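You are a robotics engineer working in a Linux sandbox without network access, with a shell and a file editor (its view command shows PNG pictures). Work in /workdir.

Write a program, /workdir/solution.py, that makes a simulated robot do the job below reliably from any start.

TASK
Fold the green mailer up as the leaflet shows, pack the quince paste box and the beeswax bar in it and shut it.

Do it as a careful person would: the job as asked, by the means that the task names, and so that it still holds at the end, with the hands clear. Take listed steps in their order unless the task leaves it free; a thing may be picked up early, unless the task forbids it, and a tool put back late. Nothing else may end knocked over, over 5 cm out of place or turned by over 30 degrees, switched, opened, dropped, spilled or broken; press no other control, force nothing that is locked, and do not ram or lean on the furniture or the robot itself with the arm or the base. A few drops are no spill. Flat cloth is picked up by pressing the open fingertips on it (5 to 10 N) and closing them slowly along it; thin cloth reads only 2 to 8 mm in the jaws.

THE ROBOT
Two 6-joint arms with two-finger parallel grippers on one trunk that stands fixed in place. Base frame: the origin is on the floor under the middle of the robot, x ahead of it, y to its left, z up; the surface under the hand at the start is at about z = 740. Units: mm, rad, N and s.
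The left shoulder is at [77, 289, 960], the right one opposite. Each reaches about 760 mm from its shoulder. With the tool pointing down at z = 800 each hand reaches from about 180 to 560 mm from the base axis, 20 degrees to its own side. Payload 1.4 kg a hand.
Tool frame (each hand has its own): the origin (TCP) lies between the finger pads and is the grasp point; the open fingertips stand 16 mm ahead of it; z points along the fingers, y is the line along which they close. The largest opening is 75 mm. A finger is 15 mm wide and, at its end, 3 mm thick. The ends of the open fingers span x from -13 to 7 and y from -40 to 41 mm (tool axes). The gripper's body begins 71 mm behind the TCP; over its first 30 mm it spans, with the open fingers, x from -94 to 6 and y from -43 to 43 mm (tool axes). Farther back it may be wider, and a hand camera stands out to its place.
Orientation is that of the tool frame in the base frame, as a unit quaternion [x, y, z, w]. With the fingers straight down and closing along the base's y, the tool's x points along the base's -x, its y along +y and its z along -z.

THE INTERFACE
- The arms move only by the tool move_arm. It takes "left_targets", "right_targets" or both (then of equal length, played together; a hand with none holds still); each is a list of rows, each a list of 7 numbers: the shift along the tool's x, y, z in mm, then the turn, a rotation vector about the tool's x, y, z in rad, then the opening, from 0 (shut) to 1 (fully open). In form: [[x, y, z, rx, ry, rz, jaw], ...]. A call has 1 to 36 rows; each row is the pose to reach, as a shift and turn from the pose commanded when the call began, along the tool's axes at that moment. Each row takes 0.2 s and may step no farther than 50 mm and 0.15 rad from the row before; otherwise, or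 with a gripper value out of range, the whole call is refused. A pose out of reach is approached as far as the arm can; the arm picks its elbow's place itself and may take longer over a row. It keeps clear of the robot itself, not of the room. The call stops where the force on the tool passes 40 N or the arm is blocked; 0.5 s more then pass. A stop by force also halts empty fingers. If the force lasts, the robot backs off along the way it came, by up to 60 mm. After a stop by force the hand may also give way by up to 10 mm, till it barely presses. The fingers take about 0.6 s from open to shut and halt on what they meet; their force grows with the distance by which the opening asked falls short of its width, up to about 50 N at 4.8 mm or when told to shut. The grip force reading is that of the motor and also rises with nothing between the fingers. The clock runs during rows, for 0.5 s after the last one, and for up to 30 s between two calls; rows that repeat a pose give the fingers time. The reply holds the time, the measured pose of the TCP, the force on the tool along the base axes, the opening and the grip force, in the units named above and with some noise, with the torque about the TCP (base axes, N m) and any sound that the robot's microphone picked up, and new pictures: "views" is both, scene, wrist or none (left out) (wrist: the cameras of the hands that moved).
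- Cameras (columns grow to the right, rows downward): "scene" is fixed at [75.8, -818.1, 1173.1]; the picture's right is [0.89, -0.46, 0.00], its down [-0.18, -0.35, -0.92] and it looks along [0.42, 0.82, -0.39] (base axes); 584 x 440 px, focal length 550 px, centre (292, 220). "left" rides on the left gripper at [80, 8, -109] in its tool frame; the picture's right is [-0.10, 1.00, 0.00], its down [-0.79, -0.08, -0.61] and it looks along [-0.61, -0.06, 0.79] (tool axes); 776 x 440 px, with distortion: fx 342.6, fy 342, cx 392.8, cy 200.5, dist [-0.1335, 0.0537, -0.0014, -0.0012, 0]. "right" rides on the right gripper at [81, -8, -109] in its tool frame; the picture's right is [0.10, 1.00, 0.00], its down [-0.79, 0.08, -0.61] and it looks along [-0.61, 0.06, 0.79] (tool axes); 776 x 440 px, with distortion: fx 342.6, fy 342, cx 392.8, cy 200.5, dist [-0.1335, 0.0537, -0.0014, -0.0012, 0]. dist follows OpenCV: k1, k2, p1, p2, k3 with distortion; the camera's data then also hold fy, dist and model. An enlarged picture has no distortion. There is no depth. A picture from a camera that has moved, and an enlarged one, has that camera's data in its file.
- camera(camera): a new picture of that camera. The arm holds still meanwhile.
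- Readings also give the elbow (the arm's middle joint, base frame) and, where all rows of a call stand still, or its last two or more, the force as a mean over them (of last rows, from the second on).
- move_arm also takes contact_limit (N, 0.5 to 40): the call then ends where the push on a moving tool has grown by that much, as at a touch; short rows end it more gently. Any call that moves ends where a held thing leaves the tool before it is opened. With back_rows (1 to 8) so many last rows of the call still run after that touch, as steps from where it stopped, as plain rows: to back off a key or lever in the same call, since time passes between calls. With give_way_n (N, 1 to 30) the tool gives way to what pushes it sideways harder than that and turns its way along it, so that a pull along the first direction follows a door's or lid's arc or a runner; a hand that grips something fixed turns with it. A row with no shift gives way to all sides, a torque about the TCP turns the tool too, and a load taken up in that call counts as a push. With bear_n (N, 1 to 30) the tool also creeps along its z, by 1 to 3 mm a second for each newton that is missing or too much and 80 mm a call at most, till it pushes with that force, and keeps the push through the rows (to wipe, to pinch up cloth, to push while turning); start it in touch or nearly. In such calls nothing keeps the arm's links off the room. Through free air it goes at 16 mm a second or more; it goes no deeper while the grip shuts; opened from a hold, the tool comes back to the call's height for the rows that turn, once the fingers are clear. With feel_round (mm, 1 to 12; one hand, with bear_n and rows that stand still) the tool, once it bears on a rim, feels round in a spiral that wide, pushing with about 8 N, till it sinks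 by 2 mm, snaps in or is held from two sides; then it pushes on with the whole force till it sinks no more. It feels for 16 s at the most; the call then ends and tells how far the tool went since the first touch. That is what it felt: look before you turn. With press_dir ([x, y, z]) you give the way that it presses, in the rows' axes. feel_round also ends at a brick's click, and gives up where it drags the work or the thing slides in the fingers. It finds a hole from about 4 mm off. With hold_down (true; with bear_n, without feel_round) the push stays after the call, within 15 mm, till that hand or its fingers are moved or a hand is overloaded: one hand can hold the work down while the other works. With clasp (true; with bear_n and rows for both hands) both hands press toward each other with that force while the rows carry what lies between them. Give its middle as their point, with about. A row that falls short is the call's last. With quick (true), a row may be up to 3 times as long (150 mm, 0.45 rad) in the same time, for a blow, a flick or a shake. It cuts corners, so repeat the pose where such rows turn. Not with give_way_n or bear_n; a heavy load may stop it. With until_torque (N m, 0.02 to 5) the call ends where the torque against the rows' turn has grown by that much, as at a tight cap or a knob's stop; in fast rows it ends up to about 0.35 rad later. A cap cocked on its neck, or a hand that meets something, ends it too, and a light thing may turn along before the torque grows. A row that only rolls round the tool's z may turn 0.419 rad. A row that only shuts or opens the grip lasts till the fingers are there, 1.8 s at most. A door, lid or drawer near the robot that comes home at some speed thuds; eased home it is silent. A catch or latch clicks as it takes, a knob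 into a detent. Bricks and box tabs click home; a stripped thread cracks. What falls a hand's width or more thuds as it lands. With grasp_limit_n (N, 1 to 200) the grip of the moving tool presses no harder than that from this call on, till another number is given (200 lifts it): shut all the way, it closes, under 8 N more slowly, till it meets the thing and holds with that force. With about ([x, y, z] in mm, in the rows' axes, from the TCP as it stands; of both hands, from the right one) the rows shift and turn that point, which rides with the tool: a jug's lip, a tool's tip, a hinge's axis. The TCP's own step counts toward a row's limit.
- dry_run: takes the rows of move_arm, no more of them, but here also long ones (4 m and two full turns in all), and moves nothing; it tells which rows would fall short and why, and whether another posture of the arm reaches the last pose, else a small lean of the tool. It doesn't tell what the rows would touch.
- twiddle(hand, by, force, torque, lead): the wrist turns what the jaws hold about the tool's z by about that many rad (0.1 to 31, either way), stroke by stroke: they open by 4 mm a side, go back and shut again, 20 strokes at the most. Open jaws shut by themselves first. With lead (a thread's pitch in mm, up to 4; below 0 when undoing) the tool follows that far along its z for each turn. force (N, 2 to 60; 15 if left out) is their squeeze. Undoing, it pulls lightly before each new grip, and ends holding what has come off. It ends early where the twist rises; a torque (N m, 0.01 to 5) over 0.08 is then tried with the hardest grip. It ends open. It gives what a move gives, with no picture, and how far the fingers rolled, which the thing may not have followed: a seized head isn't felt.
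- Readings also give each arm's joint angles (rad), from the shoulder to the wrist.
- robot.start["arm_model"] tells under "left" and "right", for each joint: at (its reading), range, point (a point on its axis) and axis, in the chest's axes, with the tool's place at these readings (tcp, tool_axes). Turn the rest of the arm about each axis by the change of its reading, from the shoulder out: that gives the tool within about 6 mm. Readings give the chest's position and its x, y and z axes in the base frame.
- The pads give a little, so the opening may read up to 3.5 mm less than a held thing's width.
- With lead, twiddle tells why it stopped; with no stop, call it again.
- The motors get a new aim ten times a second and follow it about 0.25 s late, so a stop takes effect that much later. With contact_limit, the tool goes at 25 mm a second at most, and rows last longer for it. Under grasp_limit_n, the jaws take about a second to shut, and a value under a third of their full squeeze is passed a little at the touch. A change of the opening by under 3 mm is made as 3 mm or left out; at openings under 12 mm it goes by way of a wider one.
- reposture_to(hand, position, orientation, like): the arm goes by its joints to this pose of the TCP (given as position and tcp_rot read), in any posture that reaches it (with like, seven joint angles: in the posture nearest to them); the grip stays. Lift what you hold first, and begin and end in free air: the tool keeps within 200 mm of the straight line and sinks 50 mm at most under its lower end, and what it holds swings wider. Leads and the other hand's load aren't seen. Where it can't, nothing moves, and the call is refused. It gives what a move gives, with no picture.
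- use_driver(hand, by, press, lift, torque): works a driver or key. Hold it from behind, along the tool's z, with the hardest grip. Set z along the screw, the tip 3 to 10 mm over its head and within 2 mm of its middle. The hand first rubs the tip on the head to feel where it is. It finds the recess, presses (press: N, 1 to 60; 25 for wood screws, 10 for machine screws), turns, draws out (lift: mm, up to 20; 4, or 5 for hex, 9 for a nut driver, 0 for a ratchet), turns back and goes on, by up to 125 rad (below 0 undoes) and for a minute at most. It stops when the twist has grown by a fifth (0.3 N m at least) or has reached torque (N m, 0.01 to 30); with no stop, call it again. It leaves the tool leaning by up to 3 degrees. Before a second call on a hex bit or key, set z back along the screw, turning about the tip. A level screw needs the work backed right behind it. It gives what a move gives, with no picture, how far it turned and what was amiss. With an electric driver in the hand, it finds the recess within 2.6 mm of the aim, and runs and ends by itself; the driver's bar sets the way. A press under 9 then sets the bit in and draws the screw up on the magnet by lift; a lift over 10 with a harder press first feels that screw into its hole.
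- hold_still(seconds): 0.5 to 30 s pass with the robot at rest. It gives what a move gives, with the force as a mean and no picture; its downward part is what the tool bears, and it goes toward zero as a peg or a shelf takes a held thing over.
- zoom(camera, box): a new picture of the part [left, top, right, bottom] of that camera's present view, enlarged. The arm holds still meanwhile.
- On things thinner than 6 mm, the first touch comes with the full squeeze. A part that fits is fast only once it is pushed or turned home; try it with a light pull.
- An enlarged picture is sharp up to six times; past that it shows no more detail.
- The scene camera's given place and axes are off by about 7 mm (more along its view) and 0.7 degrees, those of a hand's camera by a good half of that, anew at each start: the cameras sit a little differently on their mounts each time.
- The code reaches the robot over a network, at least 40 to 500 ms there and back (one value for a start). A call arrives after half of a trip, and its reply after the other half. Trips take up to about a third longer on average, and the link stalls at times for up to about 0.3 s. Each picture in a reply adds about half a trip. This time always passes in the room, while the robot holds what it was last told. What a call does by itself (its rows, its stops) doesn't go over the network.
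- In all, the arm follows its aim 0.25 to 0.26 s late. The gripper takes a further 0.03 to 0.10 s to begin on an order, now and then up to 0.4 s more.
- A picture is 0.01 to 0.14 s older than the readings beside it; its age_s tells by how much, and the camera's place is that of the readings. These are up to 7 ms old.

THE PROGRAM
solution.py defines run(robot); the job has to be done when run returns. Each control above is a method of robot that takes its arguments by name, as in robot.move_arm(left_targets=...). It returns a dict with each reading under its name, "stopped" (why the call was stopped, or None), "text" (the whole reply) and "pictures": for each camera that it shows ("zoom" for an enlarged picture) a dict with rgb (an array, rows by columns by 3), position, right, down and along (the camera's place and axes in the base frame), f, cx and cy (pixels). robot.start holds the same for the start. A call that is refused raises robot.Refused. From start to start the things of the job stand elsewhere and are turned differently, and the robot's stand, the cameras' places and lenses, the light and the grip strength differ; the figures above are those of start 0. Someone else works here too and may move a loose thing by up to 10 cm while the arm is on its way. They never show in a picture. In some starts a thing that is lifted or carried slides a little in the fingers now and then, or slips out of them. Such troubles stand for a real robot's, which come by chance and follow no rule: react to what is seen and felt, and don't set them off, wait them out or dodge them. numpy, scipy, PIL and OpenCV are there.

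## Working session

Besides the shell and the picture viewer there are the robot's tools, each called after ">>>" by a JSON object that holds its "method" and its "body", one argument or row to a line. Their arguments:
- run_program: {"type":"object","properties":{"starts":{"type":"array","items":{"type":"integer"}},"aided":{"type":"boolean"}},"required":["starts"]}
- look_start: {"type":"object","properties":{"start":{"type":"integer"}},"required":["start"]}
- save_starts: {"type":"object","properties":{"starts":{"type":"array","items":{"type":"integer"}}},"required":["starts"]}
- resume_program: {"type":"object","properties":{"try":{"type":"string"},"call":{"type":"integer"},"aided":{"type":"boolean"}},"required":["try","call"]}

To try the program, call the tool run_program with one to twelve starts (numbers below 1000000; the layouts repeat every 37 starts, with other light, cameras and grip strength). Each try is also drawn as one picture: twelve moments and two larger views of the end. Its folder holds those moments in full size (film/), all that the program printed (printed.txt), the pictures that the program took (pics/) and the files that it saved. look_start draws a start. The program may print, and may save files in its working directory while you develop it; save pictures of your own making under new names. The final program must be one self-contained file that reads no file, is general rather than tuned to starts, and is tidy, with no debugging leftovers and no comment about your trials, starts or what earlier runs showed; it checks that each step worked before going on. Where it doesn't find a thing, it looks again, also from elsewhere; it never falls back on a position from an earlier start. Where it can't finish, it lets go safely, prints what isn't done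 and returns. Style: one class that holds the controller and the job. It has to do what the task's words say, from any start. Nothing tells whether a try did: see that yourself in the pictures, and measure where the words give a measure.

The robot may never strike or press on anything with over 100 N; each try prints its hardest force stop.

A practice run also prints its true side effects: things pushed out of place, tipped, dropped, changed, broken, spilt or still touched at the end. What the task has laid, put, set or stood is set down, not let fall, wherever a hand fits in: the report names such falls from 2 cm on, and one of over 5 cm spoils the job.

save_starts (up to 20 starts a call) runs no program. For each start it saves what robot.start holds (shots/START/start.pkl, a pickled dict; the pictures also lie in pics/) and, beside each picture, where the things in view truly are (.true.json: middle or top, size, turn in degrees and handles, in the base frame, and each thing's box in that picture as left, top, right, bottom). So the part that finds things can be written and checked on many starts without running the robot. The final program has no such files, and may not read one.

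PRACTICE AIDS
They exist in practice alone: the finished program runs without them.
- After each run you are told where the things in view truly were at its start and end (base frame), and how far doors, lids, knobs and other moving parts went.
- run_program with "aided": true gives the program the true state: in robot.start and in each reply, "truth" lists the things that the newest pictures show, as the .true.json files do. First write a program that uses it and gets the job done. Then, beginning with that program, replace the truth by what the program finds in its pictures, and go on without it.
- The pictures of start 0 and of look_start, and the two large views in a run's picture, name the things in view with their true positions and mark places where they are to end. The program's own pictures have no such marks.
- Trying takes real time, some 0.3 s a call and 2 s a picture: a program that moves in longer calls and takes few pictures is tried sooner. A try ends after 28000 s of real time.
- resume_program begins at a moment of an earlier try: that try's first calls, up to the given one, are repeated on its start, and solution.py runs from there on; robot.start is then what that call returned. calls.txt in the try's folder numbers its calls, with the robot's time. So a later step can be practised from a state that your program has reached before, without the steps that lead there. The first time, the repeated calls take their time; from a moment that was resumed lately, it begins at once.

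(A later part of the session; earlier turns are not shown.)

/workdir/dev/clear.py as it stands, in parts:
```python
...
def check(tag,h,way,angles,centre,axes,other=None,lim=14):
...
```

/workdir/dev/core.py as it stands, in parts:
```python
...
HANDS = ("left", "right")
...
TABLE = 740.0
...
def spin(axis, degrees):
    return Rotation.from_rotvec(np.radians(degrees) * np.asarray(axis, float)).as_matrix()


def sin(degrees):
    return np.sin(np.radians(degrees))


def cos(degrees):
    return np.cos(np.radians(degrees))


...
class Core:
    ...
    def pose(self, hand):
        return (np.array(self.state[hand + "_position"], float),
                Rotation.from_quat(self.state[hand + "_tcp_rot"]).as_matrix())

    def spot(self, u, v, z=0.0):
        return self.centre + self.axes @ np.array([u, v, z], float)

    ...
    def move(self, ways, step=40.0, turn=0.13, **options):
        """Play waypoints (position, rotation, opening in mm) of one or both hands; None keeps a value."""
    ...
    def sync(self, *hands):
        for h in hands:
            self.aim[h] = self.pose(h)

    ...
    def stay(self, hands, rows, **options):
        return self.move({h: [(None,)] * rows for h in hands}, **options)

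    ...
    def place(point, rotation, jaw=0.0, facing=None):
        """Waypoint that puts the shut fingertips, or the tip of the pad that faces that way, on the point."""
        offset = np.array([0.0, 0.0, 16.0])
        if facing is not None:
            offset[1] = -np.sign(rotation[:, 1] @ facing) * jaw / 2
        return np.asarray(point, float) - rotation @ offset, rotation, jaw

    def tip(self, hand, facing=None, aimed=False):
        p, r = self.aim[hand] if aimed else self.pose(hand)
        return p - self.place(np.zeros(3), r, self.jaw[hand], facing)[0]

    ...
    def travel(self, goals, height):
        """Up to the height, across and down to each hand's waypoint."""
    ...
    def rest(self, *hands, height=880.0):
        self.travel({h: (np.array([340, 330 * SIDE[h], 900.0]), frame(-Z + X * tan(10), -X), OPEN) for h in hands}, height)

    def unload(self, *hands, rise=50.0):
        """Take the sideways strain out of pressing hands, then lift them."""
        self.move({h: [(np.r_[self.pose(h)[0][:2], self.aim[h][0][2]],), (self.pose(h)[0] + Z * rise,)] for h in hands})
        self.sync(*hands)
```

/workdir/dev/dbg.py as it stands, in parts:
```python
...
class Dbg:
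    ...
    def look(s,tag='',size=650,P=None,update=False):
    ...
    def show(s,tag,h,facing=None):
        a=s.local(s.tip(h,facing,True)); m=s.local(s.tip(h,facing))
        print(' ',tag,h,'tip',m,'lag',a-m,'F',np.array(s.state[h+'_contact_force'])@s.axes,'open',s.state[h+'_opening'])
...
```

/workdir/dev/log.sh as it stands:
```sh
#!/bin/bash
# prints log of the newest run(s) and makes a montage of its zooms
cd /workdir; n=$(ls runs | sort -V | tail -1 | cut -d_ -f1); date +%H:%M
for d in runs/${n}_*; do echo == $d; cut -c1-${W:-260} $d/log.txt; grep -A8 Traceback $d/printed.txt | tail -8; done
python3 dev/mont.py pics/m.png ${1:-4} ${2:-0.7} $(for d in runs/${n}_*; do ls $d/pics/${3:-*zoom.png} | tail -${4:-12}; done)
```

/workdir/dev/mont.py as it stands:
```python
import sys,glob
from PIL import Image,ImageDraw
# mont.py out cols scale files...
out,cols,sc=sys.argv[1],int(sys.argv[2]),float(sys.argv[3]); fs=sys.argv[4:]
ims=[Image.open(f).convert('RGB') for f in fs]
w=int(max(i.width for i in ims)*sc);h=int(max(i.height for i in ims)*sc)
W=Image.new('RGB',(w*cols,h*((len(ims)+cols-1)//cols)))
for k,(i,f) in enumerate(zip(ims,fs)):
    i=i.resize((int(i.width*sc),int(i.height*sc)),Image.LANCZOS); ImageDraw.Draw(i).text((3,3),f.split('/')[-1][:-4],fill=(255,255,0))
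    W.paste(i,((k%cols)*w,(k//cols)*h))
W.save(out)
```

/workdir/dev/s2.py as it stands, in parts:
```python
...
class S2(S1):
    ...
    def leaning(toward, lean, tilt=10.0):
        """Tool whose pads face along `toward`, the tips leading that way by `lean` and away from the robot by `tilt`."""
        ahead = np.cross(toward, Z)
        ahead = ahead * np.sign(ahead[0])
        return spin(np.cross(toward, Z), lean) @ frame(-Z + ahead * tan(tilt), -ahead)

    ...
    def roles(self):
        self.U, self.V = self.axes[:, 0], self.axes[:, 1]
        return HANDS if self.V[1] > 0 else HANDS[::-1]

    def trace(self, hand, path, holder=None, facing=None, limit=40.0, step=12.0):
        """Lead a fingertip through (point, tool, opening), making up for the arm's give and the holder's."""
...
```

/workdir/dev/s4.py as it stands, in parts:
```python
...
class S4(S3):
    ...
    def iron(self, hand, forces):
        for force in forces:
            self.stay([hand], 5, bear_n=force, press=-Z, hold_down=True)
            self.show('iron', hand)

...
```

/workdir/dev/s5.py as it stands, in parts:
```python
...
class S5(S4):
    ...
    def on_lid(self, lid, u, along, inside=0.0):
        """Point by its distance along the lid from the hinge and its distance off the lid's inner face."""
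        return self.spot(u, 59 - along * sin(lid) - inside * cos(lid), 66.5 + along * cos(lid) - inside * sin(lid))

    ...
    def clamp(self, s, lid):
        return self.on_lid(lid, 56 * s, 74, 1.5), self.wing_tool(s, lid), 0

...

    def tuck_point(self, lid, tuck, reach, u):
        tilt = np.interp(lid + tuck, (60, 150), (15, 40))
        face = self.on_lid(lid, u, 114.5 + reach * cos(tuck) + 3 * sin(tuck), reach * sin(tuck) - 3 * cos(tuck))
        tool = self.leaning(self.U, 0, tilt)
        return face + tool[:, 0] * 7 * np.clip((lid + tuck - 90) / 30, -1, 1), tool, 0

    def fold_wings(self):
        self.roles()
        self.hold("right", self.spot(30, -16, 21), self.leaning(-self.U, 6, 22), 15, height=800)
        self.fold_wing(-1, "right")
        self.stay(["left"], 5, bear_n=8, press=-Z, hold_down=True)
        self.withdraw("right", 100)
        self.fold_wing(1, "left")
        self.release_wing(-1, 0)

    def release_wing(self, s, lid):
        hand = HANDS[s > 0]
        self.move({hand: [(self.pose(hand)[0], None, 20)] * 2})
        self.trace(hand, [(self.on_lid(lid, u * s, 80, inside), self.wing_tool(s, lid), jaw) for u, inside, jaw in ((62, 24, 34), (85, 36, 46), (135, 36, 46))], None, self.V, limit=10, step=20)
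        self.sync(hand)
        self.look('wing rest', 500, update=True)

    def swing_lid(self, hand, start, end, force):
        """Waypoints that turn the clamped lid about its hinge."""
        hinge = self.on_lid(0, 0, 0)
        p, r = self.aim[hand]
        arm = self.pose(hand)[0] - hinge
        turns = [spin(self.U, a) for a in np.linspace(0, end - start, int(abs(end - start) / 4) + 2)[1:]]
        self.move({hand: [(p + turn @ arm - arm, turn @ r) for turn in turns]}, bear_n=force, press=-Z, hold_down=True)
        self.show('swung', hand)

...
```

View /workdir/pics/m.png

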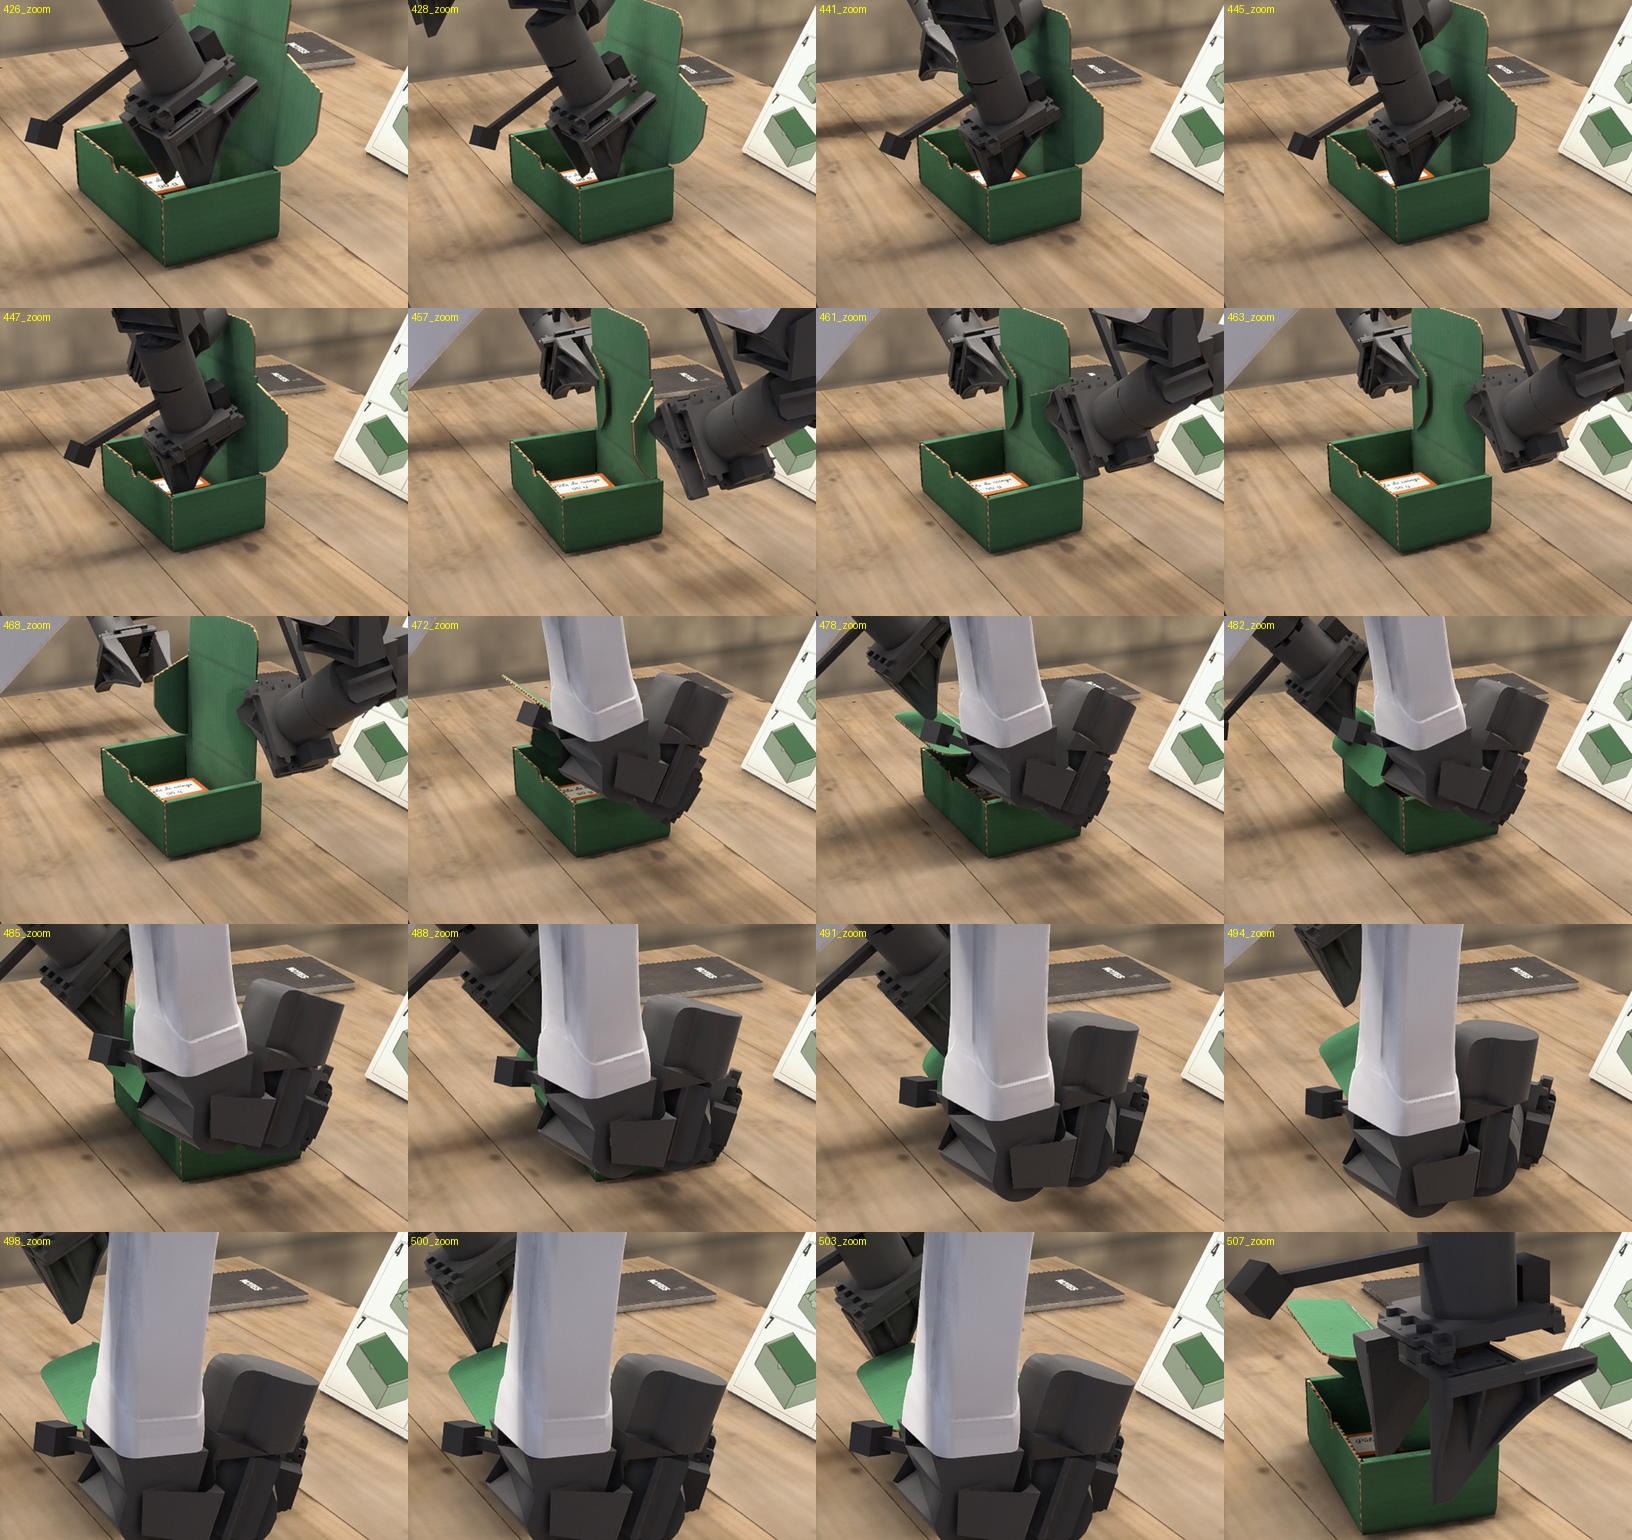

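```bash
cd /workdir && cat dev/clear.py dev/d_lid.py; cat dev/hand.py | head -60; grep -n "" runs/055_start0/calls.txt | sed -n '372,420p' | cut -c1-120
```

```text
import sys; sys.path.insert(0,'/workdir/dev')
from core import *
import hand as H
from scipy.spatial import cKDTree
np.set_printoptions(precision=1,suppress=True,linewidth=170)
def cloud(angles,centre,axes,s=3):
    o={}
    for n,(R,t) in folded(angles).items():
        c=np.array(NET[n][3],'f'); g=np.array([(u,v,1.5) for u in np.arange(c[:,0].min(),c[:,0].max()+.1,s) for v in np.arange(c[:,1].min(),c[:,1].max()+.1,s) if cv2.pointPolygonTest(c,(u,v),False)>=0])
        o[n]=centre+(g@R.T+t)@axes.T
    return o
def nm(n): return n if isinstance(n,str) else n[0].replace(' ','')+'+-'[n[1]<0]
def check(tag,h,way,angles,centre,axes,other=None,lim=14):
    p,R,jaw=way; A,m=H.arm(h,p,R,jaw/75); B=cloud(angles,centre,axes); out=[]
    if other: B.update({'O'+k:v for k,v in H.arm(other[0],other[1][0],other[1][1],other[1][2]/75)[0].items()})
    for n,P in B.items():
        T=cKDTree(P); d={k:T.query(v)[0].min() for k,v in A.items()}; k=min(d,key=d.get)
        if d[k]<(lim if n[0]!='O' else 30):
            i=T.query(A[k])[0].argmin(); out.append(f"{k}-{nm(n)} {d[k]:.0f}"+(f"@{np.round((A[k][i]-centre)@axes).astype(int).tolist()}" if d[k]<5 else ''))
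    low=min(v[:,2].min() for k,v in A.items() if k not in('f1','f2'))-740
    print(tag,f"slack {Core.slack(h,p,R):.2f} low {low:.0f} maxx {max(v[:,0].max() for v in A.values()):.0f}",'; '.join(out))
from clear import *
from s5 import S5
for cx in (410,445):
  c=np.array([cx,0,740.]); ax=spin(Z,-90)
  j=S5.__new__(S5); j.centre=c; j.axes=ax; j.roles()
  base={k:90 for k in ('front','back','front ear','back ear','outer','rim','inner')}
  for v,z in ((-5,90),(-2,55),(-1,10)): check(f'pack{z}','right',j.place(j.spot(30,v,z),j.leaning(j.U,0,27),60),{**base,'lid':-3},c,ax)
  hold=('right',j.place(j.spot(30,-10,22),j.leaning(-j.U,8,19)))
  check('hold',*hold,{**base,'lid':2},c,ax)
  s=-1
  for p,a in zip(j.wing_path(s),(0,10,40,70,100,125,145)): check(f'w{a}','left',j.place(*p,j.V),{**base,'lid':2,('wing',s):a},c,ax,hold,lim=10)
  for l in (0,25,50,68): check(f'c{l}','right',j.place(*j.clamp(1,l)[:2],6),{**base,'lid':l,('wing',1):176,('wing',-1):98},c,ax,('left',j.place(*j.clamp(-1,0))) if l==0 else None,lim=10)
  for l,t,r in ((50,-10,40),(50,20,40),(50,50,40),(50,80,40),(50,112,38),(60,112,32),(68,106,26)):
    check(f't{l},{t}','left',j.place(*j.tuck_point(l,t,r,-35)),{**base,'lid':l,('wing',1):176,('wing',-1):98,'tuck':max(t,0)},c,ax,('right',j.place(*j.clamp(1,l))),lim=10)
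import numpy as np
from kin import ik
def boxpts(lo,hi,s=8):
    g=[np.linspace(a,b,max(2,int((b-a)/s)+1)) for a,b in zip(lo,hi)]
    P=np.stack(np.meshgrid(*g,indexing='ij'),-1).reshape(-1,3)
    return P[((P==lo)|(P==hi)).any(1)]
def cyl(c,ax,r,h0,h1):
    ax=np.array(ax,float); a=np.cross(ax,[.3,.5,.8]); a/=np.linalg.norm(a); b=np.cross(ax,a)
    return np.array([c+ax*h+r*(a*np.cos(t)+b*np.sin(t)) for h in np.linspace(h0,h1,max(2,int((h1-h0)/10))) for t in np.linspace(0,6.28,20)[:-1]])
D=[0,15,30,45,60,70,80]; XL=[-7,-16,-28,-44,-68,-94,-94]; TH=[3,5,7.5,12,18,23,25]
def finger(sg,w):
    o=[]
    for d in np.arange(0,81,4.):
        xl=np.interp(d,D,XL); t=np.interp(d,D,TH)
        for x in np.linspace(xl,7,max(3,int((7-xl)/6))):
            o+= [(x,sg*w/2,16-d),(x,sg*(w/2+t),16-d)]
    return np.array(o)
def hand(jaw,h='right'):
    s=1 if h=='left' else -1
    return dict(f1=finger(1,75*jaw),f2=finger(-1,75*jaw),body=boxpts([-80,-48,-98],[-6,48,-66]),motor=cyl(np.array([-44,0,0.]),[0,0,1],30,-195,-98),
        cam=np.r_[np.array([87,8*s,-119])+boxpts([-14]*3,[14]*3),[(x,0,-125) for x in range(-14,80,8)]])
def arm(h,p,R,jaw):
    o={k:p+v@R.T for k,v in hand(jaw,h).items()}
    q,m,E,J4,W=ik(h,p,R)
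    if q is None: return o,m
    e=np.array([np.cos(q[0]),np.sin(q[0]),0]); n=np.cross([0,0,1.],e); l=(W-J4)/74; a5=np.cross(l,n)
    o['j5']=cyl(W,a5,30,30,85); o['j4']=cyl(J4,n,34,-36,36); f=(J4-E)/np.linalg.norm(J4-E); o['fore']=cyl(E+np.cross(f,n)*20,f,40,0,230)
    return o,m
if __name__=='__main__':
    import pickle,cv2,top
    from scipy.spatial.transform import Rotation as Rot
    T=[]
    for k,h in ((1,'left'),(12,'left'),(15,'right'),(19,'right'),(3,'right'),(10,'left')):
        s=pickle.load(open(f'/workdir/shots/{k}/start.pkl','rb')); c=s['pictures']['scene']
        o,_=arm(h,np.array(s[h+'_position']),Rot.from_quat(s[h+'_tcp_rot']).as_matrix(),1)
        u,v,_=top.project(c,np.concatenate([o[k] for k in o if k!='fore'])); cu,cv=(u.min()+u.max())/2,(v.min()+v.max())/2; z=400/max(np.ptp(u),np.ptp(v))
        im=cv2.warpAffine(np.ascontiguousarray(c['rgb']),np.array([[z,0,250-z*cu],[0,z,230-z*cv]]),(500,460),flags=cv2.INTER_CUBIC)
        im=(255*(im/255)**.6).astype('u1')
        for key,P in o.items():
            u,v,_=top.project(c,P); q=np.c_[250+z*(u-cu),230+z*(v-cv)].astype('i4')
            if key in('f1','f2','cam'):
                for a in q[::3]: cv2.circle(im,tuple(map(int,a)),0,(255,255,0))
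            else: cv2.polylines(im,[cv2.convexHull(q)],True,(255,0,0))
        T.append(im)
    cv2.imwrite('/workdir/pics/m.png',np.vstack([np.hstack(T[:3]),np.hstack(T[3:])])[...,::-1])
372:372 491.1 s zoom
373:373 491.3 s camera
374:374 491.5 s zoom
375:375 493.4 s move_arm
376:376 494.1 s move_arm
377:377 495.8 s move_arm
378:378 497.0 s move_arm
379:379 498.2 s move_arm
380:380 499.4 s move_arm
381:381 503.6 s move_arm
382:382 505.1 s move_arm
383:383 506.1 s move_arm
384:384 506.9 s move_arm
385:385 508.3 s move_arm
386:386 509.6 s move_arm
387:387 509.7 s zoom
388:388 510.5 s move_arm
389:389 511.9 s move_arm
390:390 513.4 s move_arm
391:391 513.4 s zoom
392:392 514.9 s move_arm
393:393 515.0 s zoom
394:394 516.7 s move_arm
395:395 518.3 s move_arm
396:396 522.5 s move_arm
397:397 524.1 s move_arm
398:398 525.1 s move_arm
399:399 526.5 s move_arm
400:400 527.8 s move_arm
401:401 528.8 s move_arm
402:402 528.9 s zoom
403:403 530.0 s move_arm
404:404 531.3 s move_arm
405:405 532.6 s move_arm
406:406 532.7 s zoom
407:407 534.1 s move_arm
408:408 534.2 s zoom
409:409 535.3 s move_arm
410:410 536.3 s move_arm
411:411 537.3 s move_arm
412:412 538.5 s move_arm
413:413 538.6 s zoom
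414:414 542.7 s move_arm
415:415 546.1 s move_arm
416:416 546.2 s zoom
417:417 547.7 s move_arm
418:418 548.7 s move_arm
419:419 549.7 s move_arm
420:420 550.7 s move_arm
```

```bash
cd /workdir && python3 - <<'E'
import re
s=open('dev/s5.py').read()
a=s.index('    def tuck_point'); b=s.index('    def fold_wings')
s=s[:a]+'''    def tuck_point(self, lid, tuck, reach, u):
        face = self.on_lid(lid, u, 114.5 + reach * cos(tuck) + 2.5 * sin(tuck), reach * sin(tuck) - 2.5 * cos(tuck))
        tool = self.leaning(self.U, 22, np.interp(lid + tuck, (90, 155), (10, 40)))
        return face + tool[:, 0] * 7 * np.clip((lid + tuck - 100) / 20, -1, 1), tool, 0

'''+s[b:]
a=s.index('    def swing_lid')
s=s[:a]+'''    def crease_tuck(self):
        self.stay(["right"], 5, bear_n=8, press=-Z, hold_down=True)
        self.anchor = self.tip("right")
        path = [self.tuck_point(5, tuck, 47, -30) for tuck in (-30, 0, 30, 55, 78, 95, 106, 106)]
        here = self.aim["left"][0]
        self.move({"left": [(np.r_[here[:2], TABLE + 250],), self.place(path[0][0] - self.U * 110 + Z * 10, path[0][1]), self.place(*path[0])]})
        self.trace("left", path[1:4], "right", limit=22, step=20); self.look('tuck', 500)
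        self.trace("left", path[4:], "right", limit=22, step=20); self.look('tuck', 500)
        self.move({"left": [self.place(*path[3]), self.place(path[2][0] + Z * 20 - self.U * 40, path[2][1])]})
        self.sync("left")
        self.look('tuck rest', 500)
        self.release_wing(1, 0)

    def shut(self):
        tool = self.leaning(-self.U, 66, 18)
        self.move({"right": [self.place(self.spot(u, -5, z), tool) for u, z in ((150, 100), (100, 90), (88, 76))]})
        self.iron("right", (8, 18))
        self.look('ridge', 500, update=True)
        self.anchor = self.tip("right")
        path = [self.tuck_point(lid, tuck, reach, 25) for lid, tuck, reach in (
            (0, 35, 45), (5, 60, 45), (22, 72, 45), (38, 84, 45), (47, 97, 44), (52, 108, 42), (54, 110, 42), (60, 109, 38), (66, 107, 32))]
        self.move({"left": [self.place(*path[0])]})
        self.trace("left", path[1:4], "right", limit=22, step=20); self.look('tuck', 500)
        for point in path[4:]:
            self.trace("left", [point], "right", limit=22, step=20); self.look('tuck', 400)
        tool = self.leaning(self.U, 22, 25)
        self.move({"left": [self.place(self.spot(10, v, z), tool) for v, z in ((-85, 85), (-75, 135), (-38, 128))]}); self.look('entered', 400, update=True)
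        self.stay(["left"], 6, bear_n=2, press=-Z); self.show('on lid', 'left')
        self.stay(["right"], 8, bear_n=3, press=-Z)
        self.move({"right": [(self.pose("right")[0] + Z * 10,), (self.pose("right")[0] + Z * 50 + self.U * 90,)]})
        self.look('free', 400)
        self.stay(["left"], 10, bear_n=8, press=-Z); self.show('on lid', 'left'); self.look('down', 400)
        self.stay(["left"], 10, bear_n=18, press=-Z); self.show('on lid', 'left'); self.look('down', 400)
        self.robot.hold_still(seconds=10)
        self.unload("left"); self.sync("right"); self.rest(*HANDS); self.look('end', 400)
        self.robot.hold_still(seconds=10); self.look('end', 400)
'''
open('dev/s5.py','w').write(s)
E
cat > dev/d_lid.py <<'E'
from clear import *
from s5 import S5
for cx in (410,445):
  c=np.array([cx,0,740.]); ax=spin(Z,-90)
  j=S5.__new__(S5); j.centre=c; j.axes=ax; j.roles()
  base={k:90 for k in ('front','back','front ear','back ear','outer','rim','inner')}
  for t in (-30,0,30,55,78,95,106):
    check(f'c{t}','left',j.place(*j.tuck_point(5,t,47,-30)),{**base,'lid':5,('wing',1):176,('wing',-1):103,'tuck':max(t,0)},c,ax,('right',j.place(*j.clamp(1,0))),lim=10)
  hold=('right',j.place(j.spot(88,-5,68),j.leaning(-j.U,66,18)))
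  for l,t,r in ((0, 35, 45), (5, 60, 45), (22, 72, 45), (38, 84, 45), (47, 97, 44), (52, 108, 42), (54, 110, 42), (60, 109, 38), (66, 107, 32)):
    check(f't{l},{t}','left',j.place(*j.tuck_point(l,t,r,25)),{**base,'lid':l,'wing':103,'tuck':max(t,60)},c,ax,hold,lim=10)
  for l in (0,40,55,68,75): check(f'h{l}',*hold,{**base,'lid':l,'wing':103,'tuck':104},c,ax,lim=10)
E
cd dev && python3 d_lid.py; cd ..; cat > solution.py <<'E'
import sys
sys.path.insert(0,'/workdir/dev')
from dbg import *
from s5 import *
class J(Dbg,S5): pass
def run(robot):
    j=J(robot); j.look('start',update=True,size=500); j.roles(); j.jaw['right']=0
    j.crease_tuck()
    j.shut()
E
```

```text
c-30 slack 0.24 low 281 maxx 588 
c0 slack 0.34 low 287 maxx 564 f1-tuck 2@[-34, 45, 239]
c30 slack 0.45 low 279 maxx 540 f1-tuck 3@[-33, 24, 219]
c55 slack 0.54 low 265 maxx 525 f1-tuck 2@[-33, 10, 205]
c78 slack 0.63 low 248 maxx 517 f1-tuck 2@[-33, 2, 187]
c95 slack 0.81 low 232 maxx 494 f1-tuck 1@[-32, -4, 172]
c106 slack 0.96 low 220 maxx 475 f1-tuck 2@[-32, 1, 164]
t0,35 slack 0.35 low 278 maxx 549 
t5,60 slack 0.52 low 261 maxx 522 f1-tuck 2@[22, 9, 201]
t22,72 slack 0.77 low 230 maxx 471 f1-tuck 1@[23, -34, 170]
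t38,84 slack 0.67 low 186 maxx 408 f1-tuck 2@[22, -51, 134]
t47,97 slack 0.18 low 137 maxx 387 f1-tuck 2@[22, -53, 109]
t52,108 slack 0.08 low 112 maxx 382 f1-tuck 2@[22, -48, 97]
t54,110 slack 0.09 low 107 maxx 383 f1-tuck 2@[22, -48, 93]
t60,109 slack 0.06 low 100 maxx 381 f1-tuck 2@[22, -50, 86]
t66,107 slack 0.04 low 95 maxx 378 f1-front 7; f1-lid 10; f1-tuck 2@[22, -52, 80]
h0 slack 0.57 low 57 maxx 472 f2-outer+ 3@[98, -15, 68]; f2-rim+ 1@[95, -14, 66]; f2-inner+ 1@[91, 2, 66]
h40 slack 0.57 low 57 maxx 472 f1-wing+ 10; f2-outer+ 3@[98, -15, 68]; f2-rim+ 1@[95, -14, 66]; f2-inner+ 1@[91, 2, 66]
h55 slack 0.57 low 57 maxx 472 f1-wing+ 7; f2-outer+ 3@[98, -15, 68]; f2-rim+ 1@[95, -14, 66]; f2-inner+ 1@[91, 2, 66]
h68 slack 0.57 low 57 maxx 472 f1-wing+ 3@[85, -12, 70]; f2-outer+ 3@[98, -15, 68]; f2-rim+ 1@[95, -14, 66]; f2-inner+ 1@[91, 2, 66]
h75 slack 0.57 low 57 maxx 472 f1-lid 9; f1-wing+ 2@[85, -12, 70]; f2-outer+ 3@[98, -15, 68]; f2-rim+ 1@[95, -14, 66]; f2-inner+ 1@[91, 2, 66]
c-30 slack -0.13 low 281 maxx 603 
c0 slack -0.09 low 287 maxx 599 f1-tuck 2@[-34, 45, 239]
c30 slack 0.32 low 279 maxx 576 f1-tuck 3@[-33, 24, 219]
c55 slack 0.45 low 265 maxx 561 f1-tuck 2@[-33, 10, 205]
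c78 slack 0.54 low 248 maxx 553 f1-tuck 2@[-33, 2, 187]
c95 slack 0.74 low 232 maxx 530 f1-tuck 1@[-32, -4, 172]
c106 slack 0.91 low 220 maxx 510 f1-tuck 2@[-32, 1, 164]
t0,35 slack -0.04 low 278 maxx 567 
t5,60 slack 0.39 low 261 maxx 558 f1-tuck 2@[22, 9, 201]
t22,72 slack 0.70 low 230 maxx 507 f1-tuck 1@[23, -34, 170]
t38,84 slack 0.67 low 186 maxx 443 f1-tuck 2@[22, -51, 134]
t47,97 slack 0.43 low 137 maxx 422 f1-tuck 2@[22, -53, 109]
t52,108 slack 0.43 low 112 maxx 417 f1-tuck 2@[22, -48, 97]
t54,110 slack 0.44 low 107 maxx 418 f1-tuck 2@[22, -48, 93]
t60,109 slack 0.41 low 100 maxx 416 f1-tuck 2@[22, -50, 86]
t66,107 slack 0.39 low 95 maxx 413 f1-front 7; f1-lid 10; f1-tuck 2@[22, -52, 80]
h0 slack 0.56 low 57 maxx 507 f2-outer+ 3@[98, -15, 68]; f2-rim+ 1@[95, -14, 66]; f2-inner+ 1@[91, 2, 66]
h40 slack 0.56 low 57 maxx 507 f1-wing+ 10; f2-outer+ 3@[98, -15, 68]; f2-rim+ 1@[95, -14, 66]; f2-inner+ 1@[91, 2, 66]
h55 slack 0.56 low 57 maxx 507 f1-wing+ 7; f2-outer+ 3@[98, -15, 68]; f2-rim+ 1@[95, -14, 66]; f2-inner+ 1@[91, 2, 66]
h68 slack 0.56 low 57 maxx 507 f1-wing+ 3@[85, -12, 70]; f2-outer+ 3@[98, -15, 68]; f2-rim+ 1@[95, -14, 66]; f2-inner+ 1@[91, 2, 66]
h75 slack 0.56 low 57 maxx 507 f1-lid 9; f1-wing+ 2@[85, -12, 70]; f2-outer+ 3@[98, -15, 68]; f2-rim+ 1@[95, -14, 66]; f2-inner+ 1@[91, 2, 66]
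```

```bash
cd /workdir && sed -i 's/np.interp(lid + tuck, (90, 155), (10, 40))/np.interp(lid + tuck, (90, 155), (20, 40))/' dev/s5.py
```

```text
(no output)
```

>>> {"method": "resume_program", "body": {
  "try": "055_start0",
  "call": 413,
  "aided": true
}}

```text
start 0: the program ran to its end; ended at 614 s after 55 calls; force stops 0; side effects: none; picture: runs/056_start0/film.png
truly, at the start (base frame, mm): green mailer middle [433.0, -103.0, 741.0], turned -14.0 degrees; quince paste box middle [486.0, 309.0, 749.0], turned 53.0 degrees; green mailer inside top [434.0, -99.0, 743.0], turned -14.0 degrees; beeswax bar middle [346.0, -350.0, 749.0], turned -18.0 degrees; green mailer left lid wing middle [371.0, 101.0, 741.0], turned to 0.0 degrees (shut 90.0, open 0.0); green mailer left back ear middle [338.0, 14.0, 741.0], turned to 0.0 degrees (shut 90.0, open 0.0); green mailer left front ear middle [293.0, -161.0, 741.0], turned to -0.0 degrees (shut 90.0, open 0.0); green mailer left outer wall middle [306.0, -71.0, 741.0], turned to -0.0 degrees (shut 90.0, open 0.0); green mailer lid middle [478.0, 73.0, 741.0], turned to -0.0 degrees (shut 90.0, open 0.0); green mailer left wall top middle [272.0, -62.0, 741.0], turned to 0.0 degrees (shut 90.0, open 0.0); green mailer left inner wall middle [237.0, -53.0, 741.0], turned to 0.0 degrees (shut 90.0, open 0.0); green mailer back wall middle [456.0, -14.0, 741.0], turned to -0.0 degrees (shut 90.0, open 0.0); green mailer front wall middle [411.0, -192.0, 741.0], turned to 0.0 degrees (shut 90.0, open 0.0); green mailer tuck flap middle [499.0, 156.0, 741.0], turned to -0.0 degrees (shut 90.0, open 0.0); green mailer right lid wing middle [586.0, 45.0, 741.0], turned to 0.0 degrees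 (shut 90.0, open 0.0); green mailer right front ear middle [528.0, -221.0, 741.0], turned to -0.0 degrees (shut 90.0, open 0.0)
truly, at the end (base frame, mm): green mailer middle [447.0, 0.0, 741.0], turned -89.0 degrees; quince paste box middle [451.0, 28.0, 752.0], turned 0.0 degrees; green mailer inside top [451.0, 0.0, 743.0], turned -89.0 degrees; beeswax bar middle [456.0, -36.0, 752.0], turned 1.0 degrees; green mailer right wall top middle [448.0, -95.0, 806.0], turned to 93.2 degrees (shut 90.0, open 0.0); green mailer left wall top middle [446.0, 95.0, 806.0], turned to 92.3 degrees (shut 90.0, open 0.0); green mailer right outer wall middle [448.0, -98.0, 774.0], turned to 89.6 degrees (shut 90.0, open 0.0); green mailer left outer wall middle [445.0, 99.0, 774.0], turned to 89.6 degrees (shut 90.0, open 0.0); green mailer right inner wall middle [448.0, -91.0, 774.0], turned to 86.2 degrees (shut 90.0, open 0.0); green mailer right lid wing middle [489.0, -81.0, 866.0], turned to 103.3 degrees (shut 90.0, open 0.0); green mailer left inner wall middle [446.0, 92.0, 774.0], turned to 87.1 degrees (shut 90.0, open 0.0); green mailer left lid wing middle [487.0, 82.0, 866.0], turned to 103.2 degrees (shut 90.0, open 0.0); green mailer left back ear middle [478.0, 96.0, 773.0], turned to 89.5 degrees (shut 90.0, open 0.0); green mailer front wall middle [387.0, -1.0, 774.0], turned to 89.2 degrees (shut 90.0, open 0.0); green mailer tuck flap middle [506.0, 1.0, 948.0], turned to 26.3 degrees (shut 90.0, open 0.0); green mailer lid middle [511.0, 1.0, 864.0], turned to -4.7 degrees (shut 90.0, open 0.0)
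truly, parts that move: green mailer left lid wing turns from 90 (shut) to 0 (open) degrees: 0 at the start, -0.9 to 172 on the way, 103.2 at the end; green mailer left back ear turns from 90 (shut) to 0 (open) degrees: 0 at the start, 0 to 89.5 on the way, 89.5 at the end; green mailer left front ear turns from 90 (shut) to 0 (open) degrees: -0 at the start, -0 to -0 on the way, -0 at the end; green mailer left outer wall turns from 90 (shut) to 0 (open) degrees: -0 at the start, -0 to 89.6 on the way, 89.6 at the end; green mailer lid turns from 90 (shut) to 0 (open) degrees: -0 at the start, -6.4 to 7.5 on the way, -4.7 at the end; green mailer left wall top turns from 90 (shut) to 0 (open) degrees: 0 at the start, 0 to 92.7 on the way, 92.3 at the end; green mailer left inner wall turns from 90 (shut) to 0 (open) degrees: 0 at the start, 0 to 87.1 on the way, 87.1 at the end; green mailer back wall turns from 90 (shut) to 0 (open) degrees: -0 at the start, -0 to 90.9 on the way, 89.6 at the end
```

```bash
cd /workdir && sed -i "s/'riw'//" dev/log.sh && W=330 dev/log.sh 4 0.7 '*zoom.png' 20 | sed -E "s/'(riw|rwt|row|liw|lwt|lfe|low|lbe)': [0-9]+,? ?//g"
```

```text
19:43
== runs/056_start0
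# start t None box [445.0, 1.0, 742.0] -89.0 1 {'rlw': 172, 'llw': 104, 'l': -2, 'tf': -1, 'bw': 90}
    at [-66, 78, 232] err [-37, 21, 2] lag [57, -28, -4] F [-19, 6, 14] holder [54, 59, 137] [11, -3, 11]
    at [-67, 55, 230] err [-38, 23, 7] lag [58, -32, -9] F [-20, 3, 17] holder [54, 56, 137] [11, -4, 10]
    at [-35, 6, 204] err [-7, -9, -5] lag [26, -2, 2] F [1, 0, 1] holder [51, 62, 136] [4, 0, 8]
# tuck t None box [447.0, 5.0, 745.0] -89.0 4 {'rlw': 172, 'llw': 103, 'l': 4, 'tf': 26, 'bw': 90, 'fw': 90}
    at [-11, 11, 196] err [20, -2, 5] lag [2, 1, -4] F [-1, 0, 2] holder [50, 58, 137] [3, -3, 8]
    at [-30, 1, 173] err [2, -2, -2] lag [0, 3, -2] F [3, 4, 0] holder [50, 58, 137] [4, -3, 9]
    at [-33, 2, 164] err [-2, 1, -1] lag [2, 3, -2] F [2, 4, 1] holder [50, 58, 137] [4, -5, 8]
    at [-31, 2, 165] err [1, 0, 0] lag [2, 3, -3] F [-2, 0, -1] holder [50, 58, 137] [4, -3, 8]
# tuck t None box [447.0, 5.0, 741.0] -89.0 0 {'rlw': 172, 'llw': 103, 'l': -1, 'tf': 26, 'bw': 90, 'fw': 90}
# tuck rest t None box [447.0, 5.0, 741.0] -89.0 0 {'rlw': 172, 'llw': 103, 'l': -1, 'tf': 26, 'bw': 90, 'fw': 90}
    at [62, 35, 134] err [0, 0, -13] lag [1, 0, 23] F [0, 5, 1]
    at [84, 24, 132] err [-1, 1, -14] lag [1, -1, 24] F [0, 4, -2]
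    at [135, 23, 134] err [0, 0, -13] lag [0, -1, 23] F [-1, -1, 0]
# wing rest t None box [448.0, 5.0, 741.0] -89.0 0 {'rlw': 104, 'llw': 103, 'l': -4, 'tf': 26, 'bw': 90, 'fw': 90}
  iron right tip [84.2 -6.8 72.2] lag [ 3.8  1.8 -2.6] F [ 2.1 -2.7  6.5] open 0.0
  iron right tip [81.  -7.4 69.9] lag [ 7.   2.4 -6. ] F [ 6.8 -1.9 15.9] open 0.0
# ridge t None box [448.0, 6.0, 741.0] -89.0 0 {'rlw': 103, 'llw': 103, 'l': -4, 'tf': 26, 'bw': 90, 'fw': 90}
    at [24, 13, 201] err [0, -3, -3] lag [-1, 4, 2] F [3, 5, 1] holder [81, -7, 69] [7, -3, 19]
    at [24, -26, 174] err [0, 1, 2] lag [0, 4, 0] F [3, 4, 1] holder [81, -7, 69] [6, -1, 18]
    at [26, -56, 133] err [1, 1, 1] lag [-1, 3, -1] F [3, 4, 0] holder [81, -7, 69] [8, -1, 20]
# tuck t None box [448.0, 7.0, 741.0] -89.0 0 {'rlw': 103, 'llw': 103, 'l': -5, 'tf': 26, 'bw': 90, 'fw': 90}
    at [25, -57, 107] err [0, 1, 0] lag [-1, 3, -2] F [1, 1, 2] holder [81, -7, 69] [7, -2, 20]
# tuck t None box [448.0, 7.0, 741.0] -89.0 0 {'rlw': 103, 'llw': 103, 'l': -5, 'tf': 26, 'bw': 90, 'fw': 90}
    at [26, -53, 95] err [0, 0, 0] lag [-1, 2, -2] F [1, 1, 1] holder [81, -7, 69] [7, -1, 18]
# tuck t None box [448.0, 7.0, 741.0] -89.0 0 {'rlw': 103, 'llw': 103, 'l': -5, 'tf': 26, 'bw': 90, 'fw': 90}
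    at [25, -54, 89] err [-1, -1, -1] lag [-1, 3, -2] F [0, 0, 2] holder [81, -7, 69] [7, -1, 18]
# tuck t None box [448.0, 7.0, 741.0] -89.0 0 {'rlw': 103, 'llw': 103, 'l': -5, 'tf': 26, 'bw': 90, 'fw': 90}
    at [26, -54, 82] err [0, 1, -1] lag [-1, 2, -1] F [0, 0, 2] holder [81, -7, 69] [6, -1, 19]
# tuck t None box [448.0, 7.0, 741.0] -89.0 0 {'rlw': 103, 'llw': 103, 'l': -5, 'tf': 26, 'bw': 90, 'fw': 90}
    at [26, -58, 78] err [0, 0, 0] lag [-2, 3, -1] F [0, 0, 1] holder [81, -7, 69] [7, -1, 19]
# tuck t None box [448.0, 7.0, 741.0] -89.0 0 {'rlw': 103, 'llw': 103, 'l': -5, 'tf': 26, 'bw': 90, 'fw': 90}
# entered t None box [448.0, 7.0, 741.0] -89.0 0 {'rlw': 103, 'llw': 103, 'l': -5, 'tf': 26, 'bw': 90, 'fw': 90}
  on lid left tip [  8.7 -40.9 119. ] lag [ 2.3  2.9 -0.5] F [ 0.4 -0.4  1.8] open 0.0
# free t None box [447.0, 0.0, 741.0] -89.0 0 {'rlw': 103, 'llw': 103, 'l': -5, 'tf': 26, 'bw': 90, 'fw': 90}
  on lid left tip [  9.2 -41.2  85.3] lag [ 1.8  3.2 -2. ] F [ 0.1 -1.1  1.6] open 0.0
# down t None box [447.0, 0.0, 741.0] -89.0 0 {'rlw': 103, 'llw': 103, 'l': -5, 'tf': 26, 'bw': 90, 'fw': 90}
  on lid left tip [ 15.7 -32.2  33.9] lag [-4.7 -5.8 -4.9] F [0.1 0.7 4.6] open 0.0
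# down t None box [447.0, 0.0, 741.0] -89.0 0 {'rlw': 103, 'llw': 103, 'l': -5, 'tf': 26, 'bw': 90, 'fw': 89}
# end t None box [447.0, 0.0, 741.0] -89.0 0 {'rlw': 103, 'llw': 103, 'l': -5, 'tf': 26, 'bw': 90, 'fw': 89}
# end t None box [447.0, 0.0, 741.0] -89.0 0 {'rlw': 103, 'llw': 103, 'l': -5, 'tf': 26, 'bw': 90, 'fw': 89}
```

View /workdir/pics/m.png

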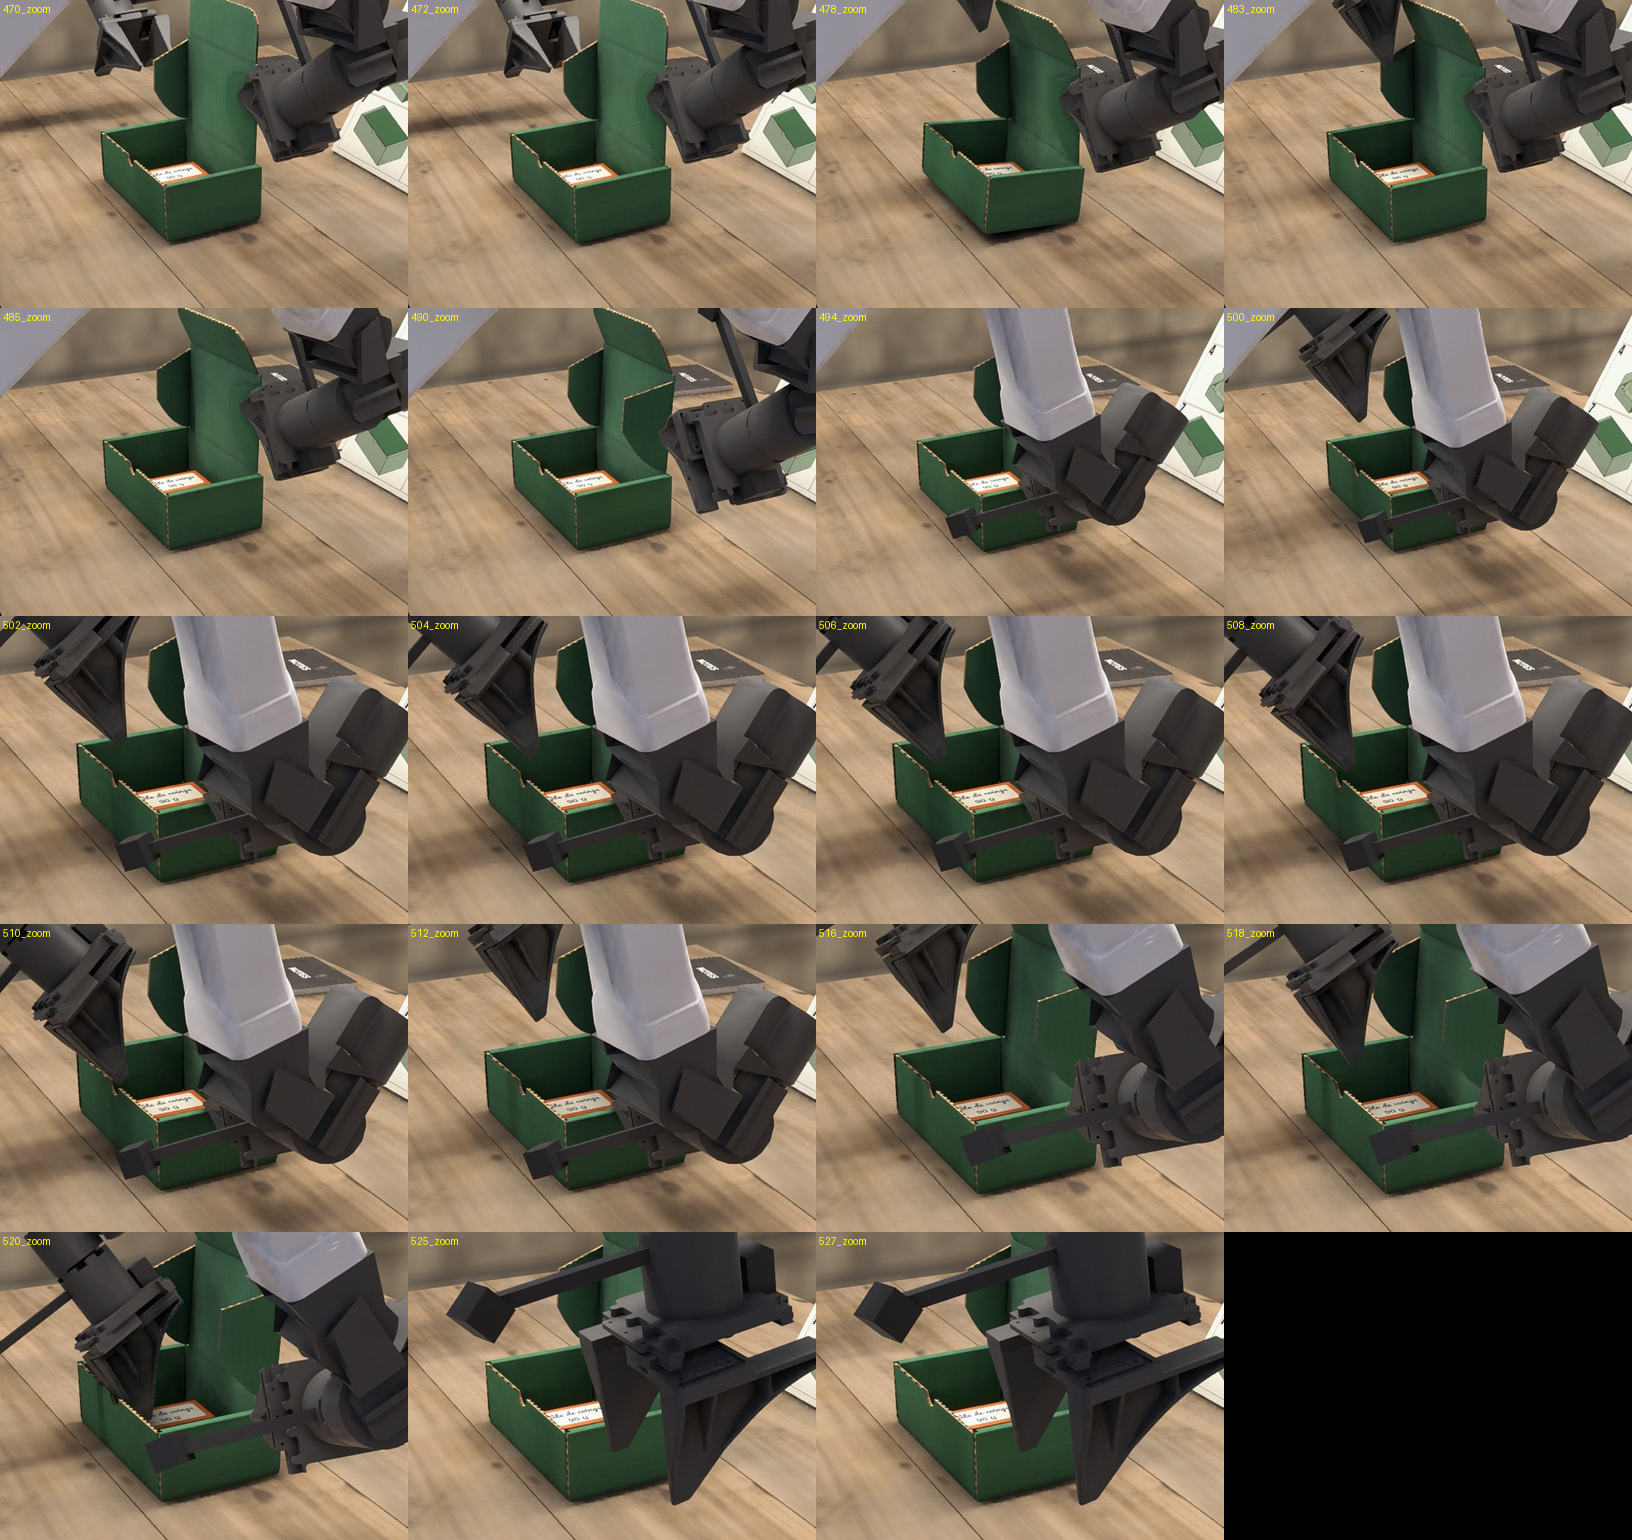

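```bash
cd /workdir && python3 - <<'E'
s=open('dev/s5.py').read()
a=s.index('    def crease_tuck'); b=s.index('    def shut')
s=s[:a]+'''    def crease_tuck(self):
        self.trace("right", [self.clamp(1, lid) for lid in (10, 22)], limit=10)
        self.stay(["right"], 5, bear_n=6, press=-Z)
        self.anchor = self.tip("right")
        path = [self.tuck_point(22, tuck, 46, -20) for tuck in (-35, 0, 30, 55, 78, 95, 108, 108)]
        self.travel({"left": self.place(*path[0])}, TABLE + 275); self.look('behind', 500)
        self.trace("left", path[1:4], "right", limit=22, step=20); self.look('tuck', 500)
        self.trace("left", path[4:6], "right", limit=22, step=20); self.look('tuck', 500)
        self.trace("left", path[6:], "right", limit=22, step=20); self.look('tuck', 500)
        self.move({"left": [self.place(*path[3]), self.place(path[2][0] + Z * 30, path[2][1])]})
        self.sync("left")
        self.look('tuck rest', 500)
        self.trace("right", [self.clamp(1, 12)], limit=10)
        self.release_wing(1, 12)

'''+s[b:]
s=s.replace('''        self.move({hand: [(self.pose(hand)[0], None, 20)] * 2})
''','''        self.move({hand: [(self.pose(hand)[0], None, 20)] * 3})
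        self.sync(hand)
''')
s=s.replace("(90, 155), (20, 40)","(70, 155), (10, 40)")
open('dev/s5.py','w').write(s)
s=open('dev/log.sh').read()
s=s.replace('cut -c1-${W:-260} $d/log.txt','''sed -E "${SED:-}" $d/log.txt | cut -c1-${W:-260}''')
open('dev/log.sh','w').write(s)
E
cat > dev/lid.sh <<'E'
#!/bin/bash
SED="s/'(riw|rwt|row|liw|lwt|lfe|low|lbe|bw)': [0-9]+,? ?//g" /workdir/dev/log.sh "$@"
E
chmod +x dev/lid.sh
```

```text
(no output)
```

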